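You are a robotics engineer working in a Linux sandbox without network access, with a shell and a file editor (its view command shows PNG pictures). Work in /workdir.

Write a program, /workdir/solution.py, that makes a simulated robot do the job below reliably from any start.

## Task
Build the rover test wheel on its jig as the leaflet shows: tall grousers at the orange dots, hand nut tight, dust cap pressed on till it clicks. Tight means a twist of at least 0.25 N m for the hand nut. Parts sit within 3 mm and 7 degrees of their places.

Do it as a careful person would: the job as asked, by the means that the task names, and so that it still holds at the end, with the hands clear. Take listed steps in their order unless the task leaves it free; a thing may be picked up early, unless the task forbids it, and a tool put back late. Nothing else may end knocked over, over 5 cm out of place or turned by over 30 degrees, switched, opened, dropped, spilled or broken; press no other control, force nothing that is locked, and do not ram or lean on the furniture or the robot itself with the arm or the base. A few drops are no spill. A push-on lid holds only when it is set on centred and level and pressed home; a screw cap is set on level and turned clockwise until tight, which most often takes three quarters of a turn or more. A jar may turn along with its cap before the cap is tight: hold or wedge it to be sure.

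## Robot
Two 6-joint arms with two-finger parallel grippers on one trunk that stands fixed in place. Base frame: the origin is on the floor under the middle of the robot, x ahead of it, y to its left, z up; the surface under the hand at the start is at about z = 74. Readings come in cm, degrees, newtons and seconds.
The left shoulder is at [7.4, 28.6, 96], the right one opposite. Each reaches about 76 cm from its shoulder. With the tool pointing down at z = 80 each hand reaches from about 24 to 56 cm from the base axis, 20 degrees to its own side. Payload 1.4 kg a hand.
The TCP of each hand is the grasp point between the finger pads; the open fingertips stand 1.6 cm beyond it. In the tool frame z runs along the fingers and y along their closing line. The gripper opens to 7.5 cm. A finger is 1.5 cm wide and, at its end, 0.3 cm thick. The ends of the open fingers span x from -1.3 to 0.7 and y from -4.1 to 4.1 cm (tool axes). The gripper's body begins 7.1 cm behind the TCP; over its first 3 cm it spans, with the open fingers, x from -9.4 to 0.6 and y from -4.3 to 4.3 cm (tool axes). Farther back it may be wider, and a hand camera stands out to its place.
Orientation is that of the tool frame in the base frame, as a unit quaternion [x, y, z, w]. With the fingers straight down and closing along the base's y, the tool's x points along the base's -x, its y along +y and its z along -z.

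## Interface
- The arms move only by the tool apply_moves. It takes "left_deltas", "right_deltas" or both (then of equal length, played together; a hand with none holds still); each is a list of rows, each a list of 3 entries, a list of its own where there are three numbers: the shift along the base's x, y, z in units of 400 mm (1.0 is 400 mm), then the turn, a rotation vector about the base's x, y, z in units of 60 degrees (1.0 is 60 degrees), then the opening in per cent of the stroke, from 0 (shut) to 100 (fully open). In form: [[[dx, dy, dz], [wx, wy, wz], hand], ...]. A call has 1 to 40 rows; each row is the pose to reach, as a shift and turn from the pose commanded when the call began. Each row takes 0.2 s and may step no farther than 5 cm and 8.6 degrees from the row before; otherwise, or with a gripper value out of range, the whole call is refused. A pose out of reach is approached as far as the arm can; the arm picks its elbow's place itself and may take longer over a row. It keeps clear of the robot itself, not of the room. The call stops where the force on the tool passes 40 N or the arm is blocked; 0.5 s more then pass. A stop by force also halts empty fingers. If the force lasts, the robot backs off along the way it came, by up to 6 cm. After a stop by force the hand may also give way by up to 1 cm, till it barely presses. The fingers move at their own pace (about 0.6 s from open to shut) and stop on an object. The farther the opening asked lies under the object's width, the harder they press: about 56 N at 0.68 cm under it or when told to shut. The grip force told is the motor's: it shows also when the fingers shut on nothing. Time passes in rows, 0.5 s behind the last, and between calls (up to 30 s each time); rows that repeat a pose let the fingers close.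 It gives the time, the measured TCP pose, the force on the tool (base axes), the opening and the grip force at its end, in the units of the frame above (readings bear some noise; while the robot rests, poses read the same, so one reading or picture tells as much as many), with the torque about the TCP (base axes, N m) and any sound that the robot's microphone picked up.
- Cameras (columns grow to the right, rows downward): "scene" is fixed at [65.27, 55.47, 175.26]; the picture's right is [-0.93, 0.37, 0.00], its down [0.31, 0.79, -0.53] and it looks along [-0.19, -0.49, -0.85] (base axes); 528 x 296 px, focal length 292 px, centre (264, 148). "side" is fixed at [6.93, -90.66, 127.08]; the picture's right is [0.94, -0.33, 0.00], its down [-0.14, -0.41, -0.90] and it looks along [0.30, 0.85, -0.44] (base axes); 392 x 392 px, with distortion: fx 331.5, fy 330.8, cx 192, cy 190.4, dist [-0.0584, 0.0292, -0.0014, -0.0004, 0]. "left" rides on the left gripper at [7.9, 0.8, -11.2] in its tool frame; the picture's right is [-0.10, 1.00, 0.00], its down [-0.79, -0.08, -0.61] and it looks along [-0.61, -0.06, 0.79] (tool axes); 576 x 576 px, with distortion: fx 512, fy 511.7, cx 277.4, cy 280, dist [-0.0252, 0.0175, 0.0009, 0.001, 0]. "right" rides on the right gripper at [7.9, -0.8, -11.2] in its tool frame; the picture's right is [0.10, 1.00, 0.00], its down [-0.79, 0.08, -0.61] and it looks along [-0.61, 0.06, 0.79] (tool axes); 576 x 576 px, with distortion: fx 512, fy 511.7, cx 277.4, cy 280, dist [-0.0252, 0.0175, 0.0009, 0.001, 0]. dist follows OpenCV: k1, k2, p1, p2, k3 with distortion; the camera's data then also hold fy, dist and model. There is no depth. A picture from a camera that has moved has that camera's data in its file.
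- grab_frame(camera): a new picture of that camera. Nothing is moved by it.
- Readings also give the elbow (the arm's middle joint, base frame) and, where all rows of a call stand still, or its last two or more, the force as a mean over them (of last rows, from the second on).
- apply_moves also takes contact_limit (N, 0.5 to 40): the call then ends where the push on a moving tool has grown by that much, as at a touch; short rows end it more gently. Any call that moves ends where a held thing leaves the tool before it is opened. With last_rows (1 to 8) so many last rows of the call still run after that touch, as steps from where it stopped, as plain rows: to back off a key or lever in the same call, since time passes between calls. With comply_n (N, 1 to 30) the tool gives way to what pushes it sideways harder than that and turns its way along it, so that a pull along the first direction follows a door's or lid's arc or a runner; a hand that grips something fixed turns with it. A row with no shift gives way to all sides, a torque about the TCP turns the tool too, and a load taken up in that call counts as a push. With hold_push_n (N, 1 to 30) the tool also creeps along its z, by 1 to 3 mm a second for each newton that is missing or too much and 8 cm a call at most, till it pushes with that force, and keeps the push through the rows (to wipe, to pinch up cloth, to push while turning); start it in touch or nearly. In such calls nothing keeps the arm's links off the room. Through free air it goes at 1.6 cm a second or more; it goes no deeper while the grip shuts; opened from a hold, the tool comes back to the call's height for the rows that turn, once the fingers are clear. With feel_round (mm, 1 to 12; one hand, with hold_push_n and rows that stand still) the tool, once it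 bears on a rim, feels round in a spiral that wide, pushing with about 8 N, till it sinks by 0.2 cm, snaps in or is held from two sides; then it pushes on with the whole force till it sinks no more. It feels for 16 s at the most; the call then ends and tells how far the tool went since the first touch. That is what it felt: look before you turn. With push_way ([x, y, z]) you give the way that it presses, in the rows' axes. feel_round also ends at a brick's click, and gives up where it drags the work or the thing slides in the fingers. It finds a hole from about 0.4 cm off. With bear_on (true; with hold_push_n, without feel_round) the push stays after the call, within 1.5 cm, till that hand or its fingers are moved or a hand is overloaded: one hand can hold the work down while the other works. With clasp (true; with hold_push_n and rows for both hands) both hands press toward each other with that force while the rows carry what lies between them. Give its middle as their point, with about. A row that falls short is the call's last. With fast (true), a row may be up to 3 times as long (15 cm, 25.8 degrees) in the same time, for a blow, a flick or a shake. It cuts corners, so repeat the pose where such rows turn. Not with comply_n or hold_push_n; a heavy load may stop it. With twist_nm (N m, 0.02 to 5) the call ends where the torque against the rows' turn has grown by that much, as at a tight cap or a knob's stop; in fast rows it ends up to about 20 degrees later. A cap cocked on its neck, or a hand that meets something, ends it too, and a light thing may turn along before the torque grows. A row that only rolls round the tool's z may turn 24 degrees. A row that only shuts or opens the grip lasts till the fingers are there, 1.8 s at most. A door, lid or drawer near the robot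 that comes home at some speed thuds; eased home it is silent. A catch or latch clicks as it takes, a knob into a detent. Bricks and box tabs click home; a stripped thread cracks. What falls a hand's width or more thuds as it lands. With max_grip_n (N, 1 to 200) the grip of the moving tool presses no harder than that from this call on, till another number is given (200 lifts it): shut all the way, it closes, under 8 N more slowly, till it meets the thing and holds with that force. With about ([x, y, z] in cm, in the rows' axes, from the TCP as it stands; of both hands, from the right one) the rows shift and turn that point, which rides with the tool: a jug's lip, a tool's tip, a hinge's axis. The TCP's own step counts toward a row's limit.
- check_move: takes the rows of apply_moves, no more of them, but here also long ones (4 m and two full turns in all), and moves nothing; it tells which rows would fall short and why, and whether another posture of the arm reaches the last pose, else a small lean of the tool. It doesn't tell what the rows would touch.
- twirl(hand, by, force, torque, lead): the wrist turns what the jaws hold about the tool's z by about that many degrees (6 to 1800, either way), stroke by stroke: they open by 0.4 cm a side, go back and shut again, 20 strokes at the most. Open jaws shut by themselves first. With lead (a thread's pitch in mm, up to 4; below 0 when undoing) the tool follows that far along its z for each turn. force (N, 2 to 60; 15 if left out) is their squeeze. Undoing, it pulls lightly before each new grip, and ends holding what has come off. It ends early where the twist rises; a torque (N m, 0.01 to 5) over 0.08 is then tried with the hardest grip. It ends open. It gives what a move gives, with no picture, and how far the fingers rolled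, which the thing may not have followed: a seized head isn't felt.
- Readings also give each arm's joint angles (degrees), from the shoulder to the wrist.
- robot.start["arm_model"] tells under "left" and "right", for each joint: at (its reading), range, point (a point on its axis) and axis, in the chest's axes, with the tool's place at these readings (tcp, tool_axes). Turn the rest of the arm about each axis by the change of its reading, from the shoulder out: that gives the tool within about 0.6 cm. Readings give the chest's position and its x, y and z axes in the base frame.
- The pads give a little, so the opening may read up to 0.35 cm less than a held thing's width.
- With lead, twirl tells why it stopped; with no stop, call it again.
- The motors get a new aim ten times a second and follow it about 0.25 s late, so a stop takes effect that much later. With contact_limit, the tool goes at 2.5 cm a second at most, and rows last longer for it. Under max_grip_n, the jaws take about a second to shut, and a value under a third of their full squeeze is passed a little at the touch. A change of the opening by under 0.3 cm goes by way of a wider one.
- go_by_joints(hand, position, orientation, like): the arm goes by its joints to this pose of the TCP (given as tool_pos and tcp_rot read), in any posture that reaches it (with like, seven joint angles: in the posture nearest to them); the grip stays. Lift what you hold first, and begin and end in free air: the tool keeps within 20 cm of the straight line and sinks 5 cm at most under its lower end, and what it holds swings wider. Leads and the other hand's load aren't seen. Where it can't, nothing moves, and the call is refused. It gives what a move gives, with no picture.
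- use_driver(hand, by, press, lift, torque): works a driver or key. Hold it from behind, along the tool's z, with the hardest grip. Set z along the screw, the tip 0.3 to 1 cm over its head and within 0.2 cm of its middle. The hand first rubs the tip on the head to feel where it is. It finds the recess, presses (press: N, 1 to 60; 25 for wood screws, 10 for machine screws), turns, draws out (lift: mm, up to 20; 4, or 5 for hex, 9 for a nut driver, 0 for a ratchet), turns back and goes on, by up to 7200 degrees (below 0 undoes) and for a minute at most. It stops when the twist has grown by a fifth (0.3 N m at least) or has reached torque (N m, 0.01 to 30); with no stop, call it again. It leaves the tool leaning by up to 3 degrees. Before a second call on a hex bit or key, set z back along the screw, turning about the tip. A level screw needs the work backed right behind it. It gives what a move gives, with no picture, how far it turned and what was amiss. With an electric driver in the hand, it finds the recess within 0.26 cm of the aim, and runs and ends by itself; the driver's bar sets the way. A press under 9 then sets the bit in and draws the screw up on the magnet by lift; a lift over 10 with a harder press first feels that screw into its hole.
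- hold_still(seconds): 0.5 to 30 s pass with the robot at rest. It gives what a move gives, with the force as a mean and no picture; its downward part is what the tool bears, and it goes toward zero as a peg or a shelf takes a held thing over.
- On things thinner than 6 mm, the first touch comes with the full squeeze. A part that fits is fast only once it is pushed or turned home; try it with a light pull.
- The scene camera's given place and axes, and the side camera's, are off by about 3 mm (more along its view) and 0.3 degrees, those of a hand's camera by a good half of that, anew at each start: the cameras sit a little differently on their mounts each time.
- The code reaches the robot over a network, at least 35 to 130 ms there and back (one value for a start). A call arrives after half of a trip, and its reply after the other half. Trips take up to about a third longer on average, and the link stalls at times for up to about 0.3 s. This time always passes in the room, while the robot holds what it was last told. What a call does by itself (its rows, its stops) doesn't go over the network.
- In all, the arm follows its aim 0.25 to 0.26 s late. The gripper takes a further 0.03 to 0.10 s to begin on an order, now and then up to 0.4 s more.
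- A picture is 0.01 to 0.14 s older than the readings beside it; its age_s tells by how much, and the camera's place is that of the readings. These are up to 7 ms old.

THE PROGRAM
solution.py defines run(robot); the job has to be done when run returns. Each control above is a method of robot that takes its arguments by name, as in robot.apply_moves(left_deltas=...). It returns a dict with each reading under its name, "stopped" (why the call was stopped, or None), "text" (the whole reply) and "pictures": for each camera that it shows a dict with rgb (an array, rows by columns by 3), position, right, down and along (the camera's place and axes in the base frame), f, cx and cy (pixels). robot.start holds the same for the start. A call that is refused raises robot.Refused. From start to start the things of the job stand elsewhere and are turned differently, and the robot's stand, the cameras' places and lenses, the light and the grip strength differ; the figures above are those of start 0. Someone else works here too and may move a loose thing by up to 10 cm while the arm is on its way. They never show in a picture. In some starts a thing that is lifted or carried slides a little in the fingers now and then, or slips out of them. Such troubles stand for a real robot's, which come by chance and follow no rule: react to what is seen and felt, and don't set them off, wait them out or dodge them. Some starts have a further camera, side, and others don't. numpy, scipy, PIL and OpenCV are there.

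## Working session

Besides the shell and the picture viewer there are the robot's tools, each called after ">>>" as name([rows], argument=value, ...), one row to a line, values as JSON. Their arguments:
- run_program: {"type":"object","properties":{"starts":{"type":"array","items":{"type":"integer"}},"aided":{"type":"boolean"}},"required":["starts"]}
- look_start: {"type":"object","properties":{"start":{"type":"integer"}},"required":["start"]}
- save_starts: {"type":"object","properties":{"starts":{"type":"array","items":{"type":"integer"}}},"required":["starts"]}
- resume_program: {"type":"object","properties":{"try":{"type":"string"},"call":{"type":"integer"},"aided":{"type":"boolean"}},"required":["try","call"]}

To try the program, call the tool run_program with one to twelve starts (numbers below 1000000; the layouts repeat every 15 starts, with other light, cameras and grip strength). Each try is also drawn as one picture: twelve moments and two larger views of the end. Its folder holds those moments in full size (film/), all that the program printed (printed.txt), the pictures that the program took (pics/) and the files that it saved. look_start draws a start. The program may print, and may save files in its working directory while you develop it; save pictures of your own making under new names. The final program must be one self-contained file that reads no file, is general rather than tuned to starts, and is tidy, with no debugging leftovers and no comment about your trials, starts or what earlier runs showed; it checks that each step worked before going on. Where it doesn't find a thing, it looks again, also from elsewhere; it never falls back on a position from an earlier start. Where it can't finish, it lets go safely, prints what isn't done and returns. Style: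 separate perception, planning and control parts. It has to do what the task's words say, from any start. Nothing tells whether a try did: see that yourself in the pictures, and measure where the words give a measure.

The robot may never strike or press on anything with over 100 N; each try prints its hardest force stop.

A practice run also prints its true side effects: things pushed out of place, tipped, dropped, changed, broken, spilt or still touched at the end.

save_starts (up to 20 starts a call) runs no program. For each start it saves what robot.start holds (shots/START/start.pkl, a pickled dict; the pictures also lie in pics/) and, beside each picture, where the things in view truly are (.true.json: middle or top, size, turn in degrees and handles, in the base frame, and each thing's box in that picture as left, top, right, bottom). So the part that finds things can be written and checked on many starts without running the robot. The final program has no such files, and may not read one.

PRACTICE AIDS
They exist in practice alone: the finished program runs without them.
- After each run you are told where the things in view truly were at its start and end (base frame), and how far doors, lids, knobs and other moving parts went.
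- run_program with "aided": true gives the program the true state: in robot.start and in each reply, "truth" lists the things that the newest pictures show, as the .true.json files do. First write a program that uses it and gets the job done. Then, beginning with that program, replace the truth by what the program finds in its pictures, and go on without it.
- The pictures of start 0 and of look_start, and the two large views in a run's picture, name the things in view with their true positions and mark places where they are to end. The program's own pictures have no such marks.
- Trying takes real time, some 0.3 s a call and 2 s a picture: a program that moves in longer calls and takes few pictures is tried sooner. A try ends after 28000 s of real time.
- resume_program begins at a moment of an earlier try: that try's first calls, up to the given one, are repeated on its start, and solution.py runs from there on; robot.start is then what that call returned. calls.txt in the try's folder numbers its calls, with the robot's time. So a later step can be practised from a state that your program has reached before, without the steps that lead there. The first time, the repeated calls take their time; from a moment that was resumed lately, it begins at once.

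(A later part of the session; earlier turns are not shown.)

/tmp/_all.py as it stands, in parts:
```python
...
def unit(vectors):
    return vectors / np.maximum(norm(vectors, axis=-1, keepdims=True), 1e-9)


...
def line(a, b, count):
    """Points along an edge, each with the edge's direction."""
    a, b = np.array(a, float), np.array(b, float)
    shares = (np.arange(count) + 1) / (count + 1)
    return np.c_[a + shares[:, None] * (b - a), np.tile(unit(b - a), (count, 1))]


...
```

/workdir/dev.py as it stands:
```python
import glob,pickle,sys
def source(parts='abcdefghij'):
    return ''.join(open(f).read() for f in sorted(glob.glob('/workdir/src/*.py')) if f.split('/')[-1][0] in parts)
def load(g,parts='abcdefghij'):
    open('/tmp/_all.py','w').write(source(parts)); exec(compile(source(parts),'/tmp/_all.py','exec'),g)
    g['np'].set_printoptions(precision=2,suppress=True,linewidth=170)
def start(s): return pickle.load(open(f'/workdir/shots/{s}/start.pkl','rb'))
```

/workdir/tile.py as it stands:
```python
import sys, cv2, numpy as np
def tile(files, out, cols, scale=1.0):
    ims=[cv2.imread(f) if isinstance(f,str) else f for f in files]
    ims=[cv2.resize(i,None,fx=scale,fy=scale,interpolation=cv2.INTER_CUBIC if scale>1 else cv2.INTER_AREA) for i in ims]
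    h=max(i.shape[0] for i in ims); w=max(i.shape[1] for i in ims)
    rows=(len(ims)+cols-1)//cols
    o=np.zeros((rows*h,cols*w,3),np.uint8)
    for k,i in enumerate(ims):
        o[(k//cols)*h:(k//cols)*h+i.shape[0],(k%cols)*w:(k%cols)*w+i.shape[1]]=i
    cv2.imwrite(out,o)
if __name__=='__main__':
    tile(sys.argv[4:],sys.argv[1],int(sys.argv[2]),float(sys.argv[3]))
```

```bash
cd /workdir && python3 - <<'EOF'
import pickle,glob,numpy as np
np.set_printoptions(precision=2,suppress=True,linewidth=170)
L=pickle.load(open(sorted(glob.glob('runs/*/log.pkl'))[-1],'rb'))
for side in ('left','right'):
    for tag in ('up1','up4','up8','dith','dithf','hold'):
        l=[x for x in L if x[0]==side and x[1]==tag]; lag=np.array([x[2]-x[3] for x in l]); e=np.array([x[6] for x in l])
        print(side,tag.ljust(5),lag.mean(0),lag.std(0),e.mean(0),e.std(0))
    for x in L:
        if x[0]==side and x[1] in('d0','d'): print(x[1].ljust(2),x[2]-x[3],x[6],x[7])
EOF
```

```text
left up1   [ 0.15  0.61  0.01 -0.17  0.44  0.24] [0.12 0.19 0.21 0.27 0.1  0.16] [-0.16 -0.21  0.43] [0.11 0.08 0.08]
left up4   [ 0.19  0.36  0.04 -0.1   0.31  0.23] [0.07 0.12 0.27 0.23 0.11 0.08] [-0.13 -0.22  0.27] [0.04 0.03 0.05]
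left up8   [ 0.16  0.29  0.12 -0.13  0.44  0.11] [0.05 0.09 0.15 0.15 0.1  0.07] [-0.12 -0.23  0.26] [0.04 0.06 0.06]
left dith  [ 0.06 -0.09  0.02 -0.03  0.08  0.05] [0.07 0.09 0.2  0.2  0.11 0.13] [-0.04 -0.06 -0.06] [0.06 0.04 0.1 ]
left dithf [ 0.04 -0.02  0.09 -0.24  0.11  0.02] [0.09 0.13 0.19 0.18 0.08 0.14] [-0.08 -0.03  0.01] [0.06 0.05 0.07]
left hold  [ 0.13  0.11  0.23 -0.28  0.24  0.15] [0.05 0.23 0.22 0.22 0.16 0.19] [-0.09 -0.16  0.18] [0.04 0.08 0.21]
d0 [ 0.21  0.42  0.1  -0.16  0.34  0.09] [-0.13 -0.23  0.34] [-1.5, -0.3, -0.1]
d  [ 0.22  0.43  0.1  -0.17  0.34  0.11] [-0.14 -0.24  0.35] [0.4, 0.3, 2.2]
d  [ 0.24  0.53  0.16 -0.2   0.29  0.09] [-0.12 -0.25  0.45] [0.2, -0.1, 1.6]
d  [ 0.24  0.45  0.12 -0.21  0.33  0.12] [-0.15 -0.25  0.37] [-0.1, -0.6, 0.9]
d  [ 0.21  0.46  0.13 -0.23  0.34  0.09] [-0.14 -0.23  0.38] [-0.5, -0.4, 1.0]
d  [ 0.24  0.56  0.01 -0.07  0.29  0.08] [-0.13 -0.24  0.4 ] [-0.4, 0.0, 1.6]
d  [ 0.19  0.41  0.01 -0.06  0.35  0.07] [-0.12 -0.22  0.3 ] [0.2, 0.5, 1.2]
d  [ 0.26  0.5   0.08 -0.15  0.15  0.21] [-0.12 -0.23  0.39] [-0.4, -1.3, 2.6]
d  [ 0.23  0.47  0.13 -0.11  0.3   0.08] [-0.09 -0.26  0.4 ] [-0.7, -0.9, 1.3]
d0 [ 0.3   0.38  0.12 -0.18  0.2   0.15] [-0.15 -0.26  0.32] [-0.6, 0.2, 1.0]
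d  [ 0.28  0.43  0.06 -0.18  0.18  0.25] [-0.16 -0.24  0.33] [0.3, -0.3, 1.3]
d  [ 0.26  0.45  0.18 -0.31  0.19  0.23] [-0.15 -0.23  0.39] [-0.6, 0.2, 1.7]
d  [ 0.27  0.36  0.24 -0.28  0.19  0.23] [-0.12 -0.25  0.36] [0.7, -0.9, 3.1]
d  [ 0.27  0.38  0.21 -0.27  0.21  0.13] [-0.13 -0.25  0.36] [-0.1, 0.8, 1.6]
d  [ 0.32  0.37  0.27 -0.32  0.19  0.17] [-0.14 -0.28  0.38] [0.5, 0.5, 1.5]
d  [ 0.24  0.15  0.5  -0.43  0.26  0.11] [-0.07 -0.27  0.33] [-0.6, -0.6, 0.4]
d  [ 0.24  0.24  0.29 -0.21  0.22  0.1 ] [-0.07 -0.26  0.31] [0.3, -0.6, 1.1]
d  [ 0.2   0.23  0.27 -0.17  0.24  0.07] [-0.05 -0.24  0.29] [-0.2, -0.3, 0.9]
d0 [ 0.19  0.08  0.59 -0.52  0.38  0.32] [-0.08 -0.28  0.32] [0.7, -0.6, 1.6]
d  [ 0.06  0.16  0.39 -0.38  0.43  0.2 ] [-0.06 -0.18  0.28] [0.7, -1.5, 1.5]
d  [ 0.18  0.22  0.2  -0.17  0.37  0.19] [-0.09 -0.25  0.25] [-4.2, 2.9, -0.2]
d  [ 0.07  0.05  0.61 -0.5   0.43  0.21] [-0.01 -0.22  0.31] [0.2, -0.6, 2.8]
d  [ 0.11  0.24  0.13 -0.22  0.44  0.13] [-0.11 -0.19  0.22] [0.1, 0.0, 2.1]
d0 [ 0.23  0.29  0.04 -0.11  0.22  0.32] [-0.14 -0.22  0.22] [5.4, -3.8, 2.8]
d  [ 0.26  0.35  0.31 -0.35  0.17  0.33] [-0.11 -0.25  0.39] [-0.2, -0.5, 0.6]
d  [ 0.26  0.34  0.2  -0.33  0.21  0.35] [-0.15 -0.24  0.32] [-0.2, -0.5, 0.7]
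d  [ 0.22  0.31  0.3  -0.4   0.22  0.32] [-0.12 -0.23  0.35] [-0.4, -0.4, 0.8]
d  [ 0.24  0.32  0.08 -0.19  0.21  0.33] [-0.14 -0.23  0.26] [1.4, -1.2, 0.5]
right up1   [ 0.23  0.64  0.22 -0.3   0.3   0.2 ] [0.12 0.2  0.41 0.33 0.16 0.18] [ 0.14 -0.28  0.62] [0.08 0.08 0.07]
right up4   [ 0.12  0.37  0.08 -0.19  0.26  0.14] [0.09 0.14 0.33 0.32 0.08 0.09] [ 0.07 -0.18  0.32] [0.05 0.06 0.05]
right up8   [ 0.13  0.46 -0.2   0.16  0.21  0.11] [0.05 0.11 0.22 0.21 0.07 0.13] [ 0.07 -0.17  0.29] [0.04 0.03 0.05]
right dith  [-0.05  0.07 -0.2  -0.    0.09 -0.03] [0.09 0.11 0.14 0.12 0.07 0.09] [-0.09 -0.   -0.07] [0.05 0.08 0.08]
right dithf [-0.02  0.02 -0.2   0.1   0.09 -0.04] [0.06 0.13 0.17 0.17 0.13 0.1 ] [-0.05 -0.02 -0.09] [0.06 0.02 0.09]
right hold  [ 0.05  0.28 -0.06  0.01  0.18  0.1 ] [0.13 0.36 0.4  0.36 0.06 0.13] [ 0.04 -0.1   0.2 ] [0.05 0.12 0.24]
d0 [ 0.14  0.37  0.22 -0.26  0.29  0.28] [ 0.12 -0.2   0.39] [6.6, 0.9, 1.8]
d  [ 0.12  0.44  0.04 -0.27  0.36  0.15] [ 0.04 -0.22  0.34] [0.8, 0.1, 0.4]
d  [ 0.07  0.45  0.02 -0.15  0.36  0.19] [ 0.06 -0.17  0.35] [6.6, 0.5, 1.0]
d  [ 0.07  0.35  0.15 -0.3   0.36  0.21] [ 0.06 -0.17  0.32] [0.6, -0.1, 1.7]
d  [ 0.11  0.34  0.33 -0.36  0.34  0.22] [ 0.13 -0.18  0.41] [0.2, -0.1, 0.2]
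d  [ 0.08  0.39  0.14 -0.31  0.38  0.11] [ 0.06 -0.18  0.35] [0.7, 0.3, 0.9]
d  [ 0.07  0.3   0.26 -0.47  0.36  0.22] [ 0.05 -0.17  0.31] [-2.2, -1.0, 0.0]
d  [ 0.1   0.2   0.31 -0.44  0.34  0.26] [ 0.09 -0.19  0.27] [-3.8, -1.1, 0.5]
d  [ 0.04  0.25  0.37 -0.41  0.38  0.18] [ 0.11 -0.13  0.35] [3.8, 1.3, 1.3]
d0 [ 0.07  0.48 -0.05  0.03  0.33  0.2 ] [ 0.09 -0.15  0.37] [-4.8, -0.6, -0.6]
d  [ 0.08  0.54  0.13 -0.22  0.33  0.21] [ 0.09 -0.16  0.49] [-0.2, -1.1, 0.0]
d  [ 0.12  0.47  0.05 -0.19  0.19  0.23] [ 0.06 -0.17  0.39] [-0.1, 0.9, 1.7]
d  [ 0.08  0.59 -0.04 -0.2   0.22  0.19] [ 0.01 -0.15  0.43] [-0.4, -0.7, 0.6]
d  [ 0.07  0.37  0.3  -0.47  0.36  0.21] [ 0.07 -0.17  0.4 ] [0.1, -0.2, 0.9]
d  [-0.01  0.45  0.14 -0.36  0.41  0.15] [ 0.02 -0.12  0.38] [1.2, -0.2, 1.0]
d  [ 0.03  0.39  0.31 -0.5   0.38  0.18] [ 0.06 -0.14  0.42] [0.4, -0.4, 0.8]
d  [ 0.09  0.44  0.03 -0.24  0.38  0.12] [ 0.04 -0.19  0.33] [-0.2, 0.5, -0.7]
d  [ 0.06  0.34  0.22 -0.36  0.26  0.17] [ 0.06 -0.13  0.35] [-0.6, -0.7, 1.3]
d0 [-0.05  0.56 -0.23  0.16  0.57 -0.  ] [ 0.04 -0.11  0.34] [0.6, -0.5, 0.9]
d  [-0.06  0.63 -0.26  0.01  0.58  0.01] [-0.02 -0.12  0.35] [1.6, -0.3, 0.7]
d  [-0.05  0.61 -0.28  0.05  0.57  0.02] [-0.01 -0.13  0.33] [2.8, 0.6, 0.6]
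d  [-0.09  0.46 -0.14  0.07  0.59 -0.02] [ 0.04 -0.08  0.29] [1.5, 0.0, 3.0]
d  [-0.08  0.6  -0.07 -0.26  0.48 -0.02] [-0.04 -0.08  0.4 ] [-0.5, 0.0, 0.7]
d0 [ 0.21  0.55  0.19 -0.51  0.23  0.08] [ 0.03 -0.26  0.48] [0.2, 0.0, 3.4]
d  [ 0.17  0.29  0.38 -0.57  0.28  0.03] [ 0.07 -0.22  0.36] [1.3, -0.2, 1.3]
d  [ 0.13  0.28  0.32 -0.38  0.14  0.08] [ 0.09 -0.14  0.36] [-4.4, -2.3, 0.5]
d  [ 0.18  0.19  0.37 -0.47  0.27  0.04] [ 0.11 -0.22  0.29] [2.6, 0.2, 1.6]
d  [ 0.09  0.28  0.34 -0.51  0.32 -0.04] [ 0.07 -0.16  0.34] [0.1, 0.5, 1.3]
```

```bash
cd /workdir && python3 - <<'EOF'
import json,glob
for s in range(15):
    T={}
    for f in glob.glob(f'shots/{s}/pics/*.true.json'):
        for t in json.load(open(f))['things']: T[(t['name'],tuple(t['centre']))]=t
    d={t['name']:t for t in T.values()}; w=d['thick washer']['centre']
    print(s,len(T),'jig',round(w[0]-7.6,1),round(w[1]+18.3,1),' '.join(f"{n.split()[-1]}{tuple(round(c) for c in d[n]['centre'][:2])}" for n in ('hub spacer','wheel drum','wheel cover','hand nut','dust cap')),[ (t['name'][:5],t['centre'],t['size'],t['yaw'],t['tilt'],t['foot_top_z']) for t in T.values() if t['tilt']>0 or abs(t['foot_top_z'][0]-75)>.05 and 'washer' not in t['name']])
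EOF
python3 -c "
import pickle,cv2
from tile import tile
ims=[]
for i in (0,2,4):
    r=pickle.load(open(f'runs/005_start0/v{i:02d}.pkl','rb')); p=list(r['pictures'].values())[0]; ims.append((255*(p['rgb'][:,:,::-1]/255.)**.6).astype('uint8'))
tile(ims,'v/a.png',3,1)
"
```

```text
0 16 jig 45.4 -2.0 spacer(30, -1) drum(47, 38) cover(47, -36) nut(41, -20) cap(38, 12) [('tall ', [23.0, 22.8, 76.8], [3.0, 1.4, 5.6], 69.0, 0, [74.0, 79.5])]
1 16 jig 55.4 8.0 spacer(65, 22) drum(50, 51) cover(53, -34) nut(56, -15) cap(51, 23) [('tall ', [32.8, 19.5, 76.8], [3.0, 1.4, 5.6], -86.0, 0, [74.0, 79.5]), ('short', [31.0, -21.5, 74.5], [2.1, 1.4, 5.6], -70.0, 90, [73.5, 75.5])]
2 16 jig 55.4 -7.0 spacer(63, 8) drum(55, 32) cover(58, -46) nut(53, -24) cap(52, 17) []
3 16 jig 45.4 -7.0 spacer(30, -3) drum(42, 36) cover(45, -41) nut(37, -24) cap(40, 14) [('short', [20.7, -18.0, 74.5], [2.1, 1.4, 5.6], -89.0, 90, [73.5, 75.5]), ('short', [20.7, -28.9, 74.5], [2.1, 1.4, 5.6], -44.0, 90, [73.5, 75.5]), ('short', [22.5, -36.7, 76.8], [2.1, 1.4, 5.6], 45.0, 0, [74.0, 79.5])]
4 16 jig 45.4 -2.0 spacer(54, 19) drum(41, 41) cover(43, -46) nut(39, -18) cap(44, 14) []
5 16 jig 50.4 -2.0 spacer(30, 36) drum(50, 39) cover(50, -38) nut(49, -18) cap(41, 16) [('tall ', [25.4, 21.5, 75.5], [3.0, 1.4, 5.6], 151.0, 90, [74.0, 77.0])]
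6 16 jig 45.4 3.0 spacer(30, 41) drum(47, 38) cover(45, -40) nut(46, -20) cap(41, 18) []
7 16 jig 50.4 8.0 spacer(57, 24) drum(52, 43) cover(53, -30) nut(46, -12) cap(49, 26) [('short', [26.2, 1.8, 74.5], [2.1, 1.4, 5.6], 49.0, 90, [73.5, 75.5])]
8 16 jig 45.4 -2.0 spacer(40, 12) drum(43, 35) cover(40, -43) nut(38, -22) cap(43, 21) [('tall ', [20.9, 3.8, 74.5], [3.0, 1.4, 5.6], 93.0, 90, [73.5, 75.4]), ('short', [22.6, -24.2, 76.8], [2.1, 1.4, 5.6], -167.0, 0, [74.0, 79.5]), ('tall ', [22.7, 26.7, 76.8], [3.0, 1.4, 5.6], 70.0, 0, [74.0, 79.5]), ('short', [22.3, -30.5, 76.8], [2.1, 1.4, 5.6], 89.0, 0, [74.0, 79.5])]
9 16 jig 50.4 8.0 spacer(57, 26) drum(52, 46) cover(54, -31) nut(52, -13) cap(46, 28) [('short', [25.3, -17.2, 74.5], [2.1, 1.4, 5.6], -72.0, 90, [73.5, 75.5])]
10 16 jig 50.4 -7.0 spacer(56, 19) drum(50, 37) cover(48, -50) nut(49, -21) cap(49, 16) [('short', [25.3, -24.6, 75.0], [2.1, 1.4, 5.6], 167.0, 90, [74.0, 76.1])]
11 16 jig 55.4 3.0 spacer(62, 19) drum(57, 38) cover(57, -41) nut(54, -15) cap(52, 21) [('short', [32.6, -23.1, 76.8], [2.1, 1.4, 5.6], -164.0, 0, [74.0, 79.5]), ('short', [32.0, -27.6, 76.8], [2.1, 1.4, 5.6], -78.0, 0, [74.0, 79.5])]
12 16 jig 50.4 3.0 spacer(38, 22) drum(54, 38) cover(53, -36) nut(44, -17) cap(49, 24) [('short', [27.1, -25.3, 76.8], [2.1, 1.4, 5.6], -179.0, 0, [74.0, 79.5])]
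13 16 jig 50.4 -2.0 spacer(57, 12) drum(52, 33) cover(48, -37) nut(50, -20) cap(48, 15) [('short', [25.3, -32.3, 75.0], [2.1, 1.4, 5.6], -145.0, 90, [74.0, 76.1])]
14 16 jig 45.4 13.0 spacer(52, 32) drum(47, 48) cover(47, -21) nut(47, -5) cap(42, 31) []
```

View /workdir/v/a.png

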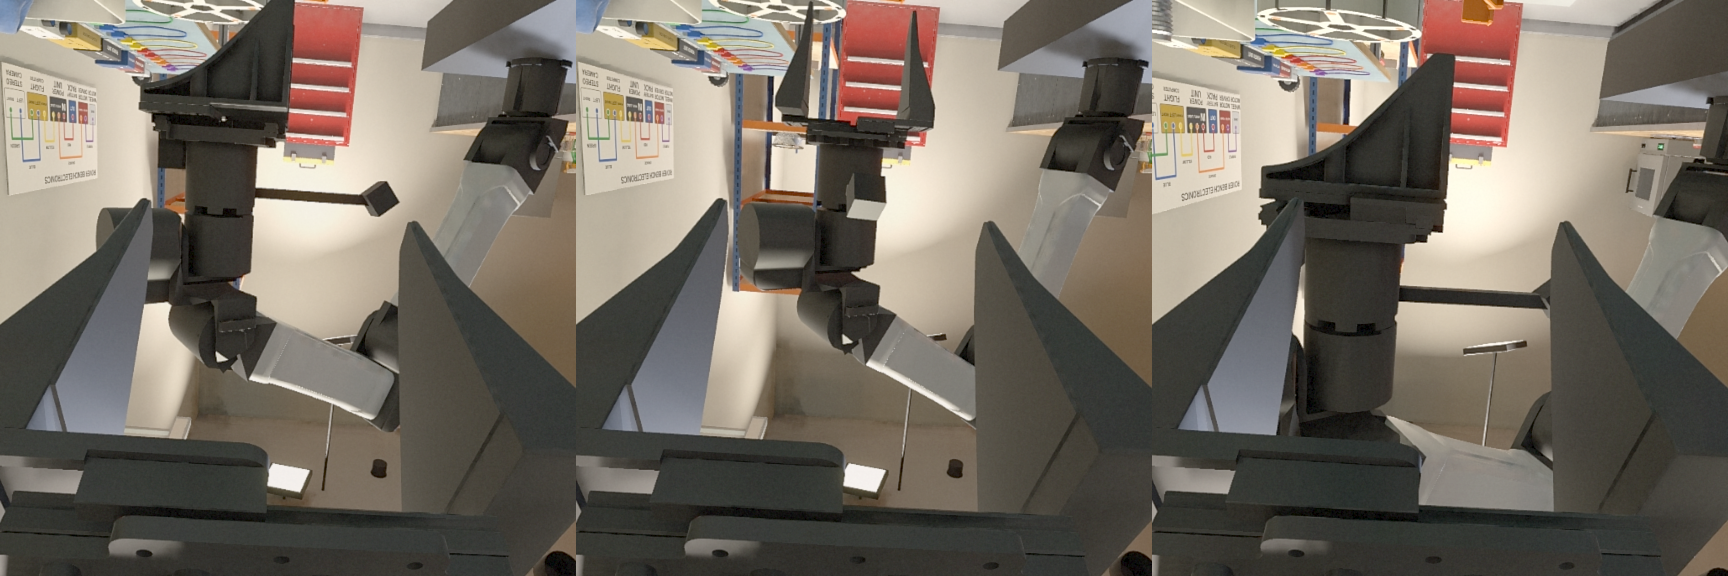

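```bash
cd /workdir && python3 - <<'EOF'
import dev; dev.load(globals())
from tile import tile
def proj(p,P):
    R=np.c_[p['right'],p['down'],p['along']]; c=(np.array(P,float)-p['position'])@R; return c[:,:2]/c[:,2:]*p['f']+[p['cx'],p['cy']]
ims=[]
for s,j in ((3,(45.4,-7)),(7,(50.4,8)),(9,(50.4,8)),(2,(55.4,-7))):
    p=dev.start(s)['pictures']['scene']; im=cv2.resize((255*(p['rgb'][:,:,::-1]/255.)**.7).astype('uint8'),None,fx=1.8,fy=1.8,interpolation=cv2.INTER_CUBIC)
    def poly(P,c): cv2.polylines(im,[((proj(p,P)+.5)*1.8).astype(np.int32)],True,c,1)
    rect=lambda x0,x1,y0,y1,z:[(x0,y0,z),(x1,y0,z),(x1,y1,z),(x0,y1,z)]
    poly(rect(-12,13,-42,42,89),(0,255,255))
    poly(rect(j[0]-22,j[0]+12,j[1]-45,j[1]+50,75),(255,0,255))
    poly([(j[0]+15,j[1]-36,74),(j[0]+15,j[1]+5,74),(j[0]+30,j[1]+5,97),(j[0]+30,j[1]-36,97)],(0,0,255))
    poly(rect(j[0]+13,j[0]+45,j[1]+8,j[1]+52,82),(255,0,0))
    ims.append(im)
tile(ims,'v/a.png',2,1)
EOF
```

```text
(no output)
```

View /workdir/v/a.png

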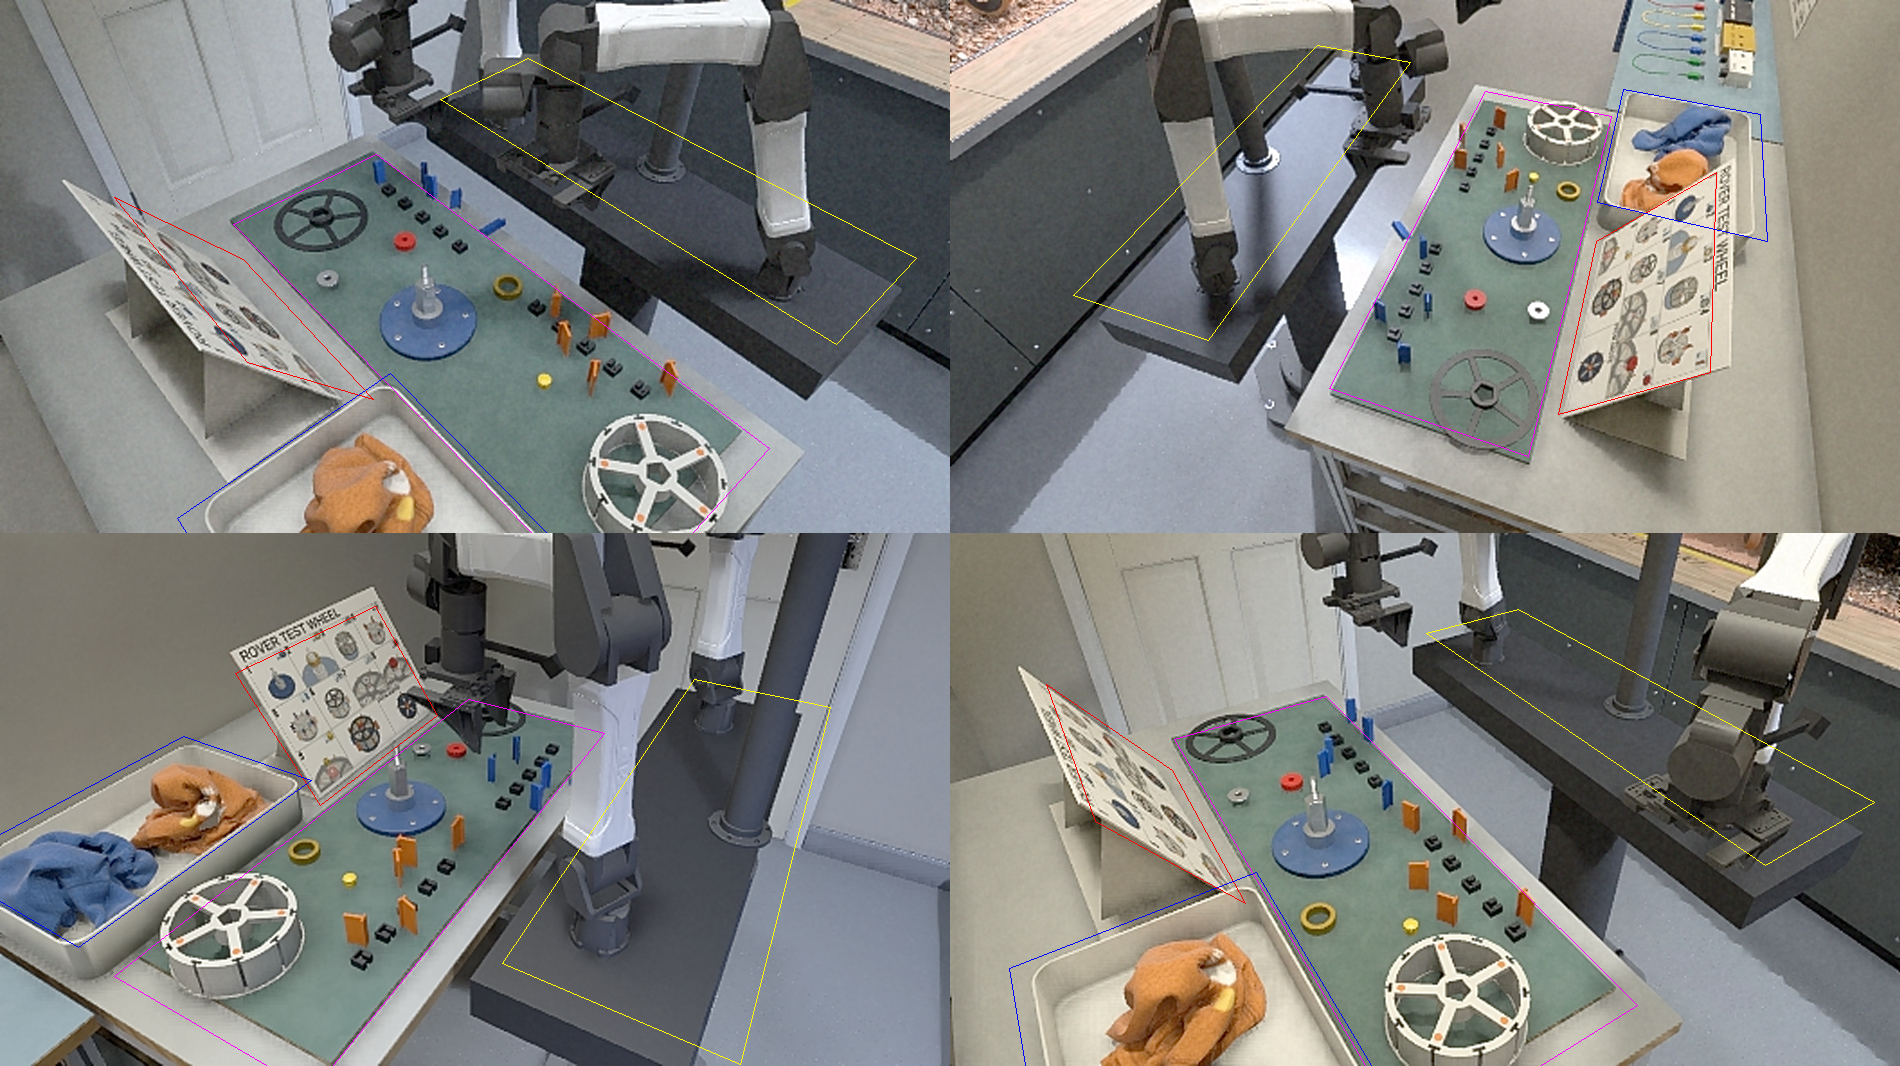

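```bash
cd /workdir && python3 - <<'EOF'
import dev; dev.load(globals())
O={3:(0,0),7:(950,0),9:(0,533),2:(950,533)}; JG={3:(45.4,-7),7:(50.4,8),9:(50.4,8),2:(55.4,-7)}
def tri(obs,rel=False):
    M=0;b=0
    for s,u in obs:
        p=dev.start(s)['pictures']['scene']; u=(np.array(u)-O[s])/1.8-.5
        d=unit(np.c_[p['right'],p['down'],p['along']]@np.r_[(u-[p['cx'],p['cy']])/p['f'],1]); P=np.eye(3)-np.outer(d,d); M=M+P; b=b+P@(np.array(p['position'])-(np.r_[JG[s],0] if rel else 0))
    return np.linalg.solve(M,b)
print('front left top',tri([(3,(822,376)),(2,(1750,897)),(9,(470,984))]))
print('front left bottom',tri([(3,(810,399)),(2,(1742,927)),(9,(473,1018))]))
print('front right top',tri([(7,(1228,362)),(2,(1412,645))]))
print('pole foot',tri([(3,(660,170)),(7,(1257,161)),(9,(741,826)),(2,(1628,706))]))
print('leaflet top left',tri([(7,(1733,163)),(9,(231,651))],1),'top right',tri([(7,(1730,368)),(9,(373,588)),(3,(63,180)),(2,(1020,668))],1))
print('mat near right',tri([(3,(378,152)),(7,(1329,393)),(2,(1327,695))],1),'far right',tri([(3,(231,217)),(7,(1531,461)),(2,(1171,737))],1),'near left',tri([(3,(741,430)),(7,(1483,100)),(2,(1615,991))],1))
print('table near left',tri([(3,(803,453)),(7,(1477,86)),(2,(1681,1018))],1))
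EOF
```

```text
front left top [16.08 43.17 85.53]
front left bottom [15.66 43.42 79.85]
front right top [ 16.2  -43.08  86.66]
pole foot [-4.72 -0.09 86.25]
leaflet top left [ 31.34   3.71 100.4 ] top right [ 32.64 -37.85 100.41]
mat near right [-22.32 -45.54  74.96] far right [ 12.17 -45.8   75.78] near left [-21.53  46.16  74.73]
table near left [-25.63  53.76  74.04]
```

```bash
cd /workdir && python3 - <<'EOF'
import dev,json; dev.load(globals())
from tile import tile
ims=[]
for s in range(15):
    st=dev.start(s)
    for side in ('left','right'):
        ims.append(st['pictures'][side]['rgb'][:400,:,::-1].copy())
tile(ims,'v/a.png',6,.55)
# hue/sat scatter
H=np.zeros((360,100))
for im in ims:
    h=cv2.cvtColor(cv2.GaussianBlur(im[:300].astype(np.float32)/255,(0,0),.8),cv2.COLOR_BGR2HSV); m=h[...,2]>.15
    H+=np.histogram2d((h[...,0][m]+20)%360,h[...,1][m]*100,bins=(360,100),range=((0,360),(0,100)))[0]
g=cv2.applyColorMap(np.clip(np.log1p(H.T[::-1])*28,0,255).astype('uint8'),cv2.COLORMAP_INFERNO); g=cv2.resize(g,None,fx=4,fy=4,interpolation=cv2.INTER_NEAREST)
for h in range(0,340,20): cv2.putText(g,str(h),((h+20)*4,12),0,.45,(255,255,255)); cv2.line(g,((h+20)*4,0),((h+20)*4,400),(90,90,90))
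for s in range(10,100,10): cv2.line(g,(0,400-s*4),(1440,400-s*4),(90,90,90)); cv2.putText(g,str(s),(1400,400-s*4),0,.45,(255,255,255))
cv2.imwrite('v/b.png',g)
EOF
```

```text
(no output)
```

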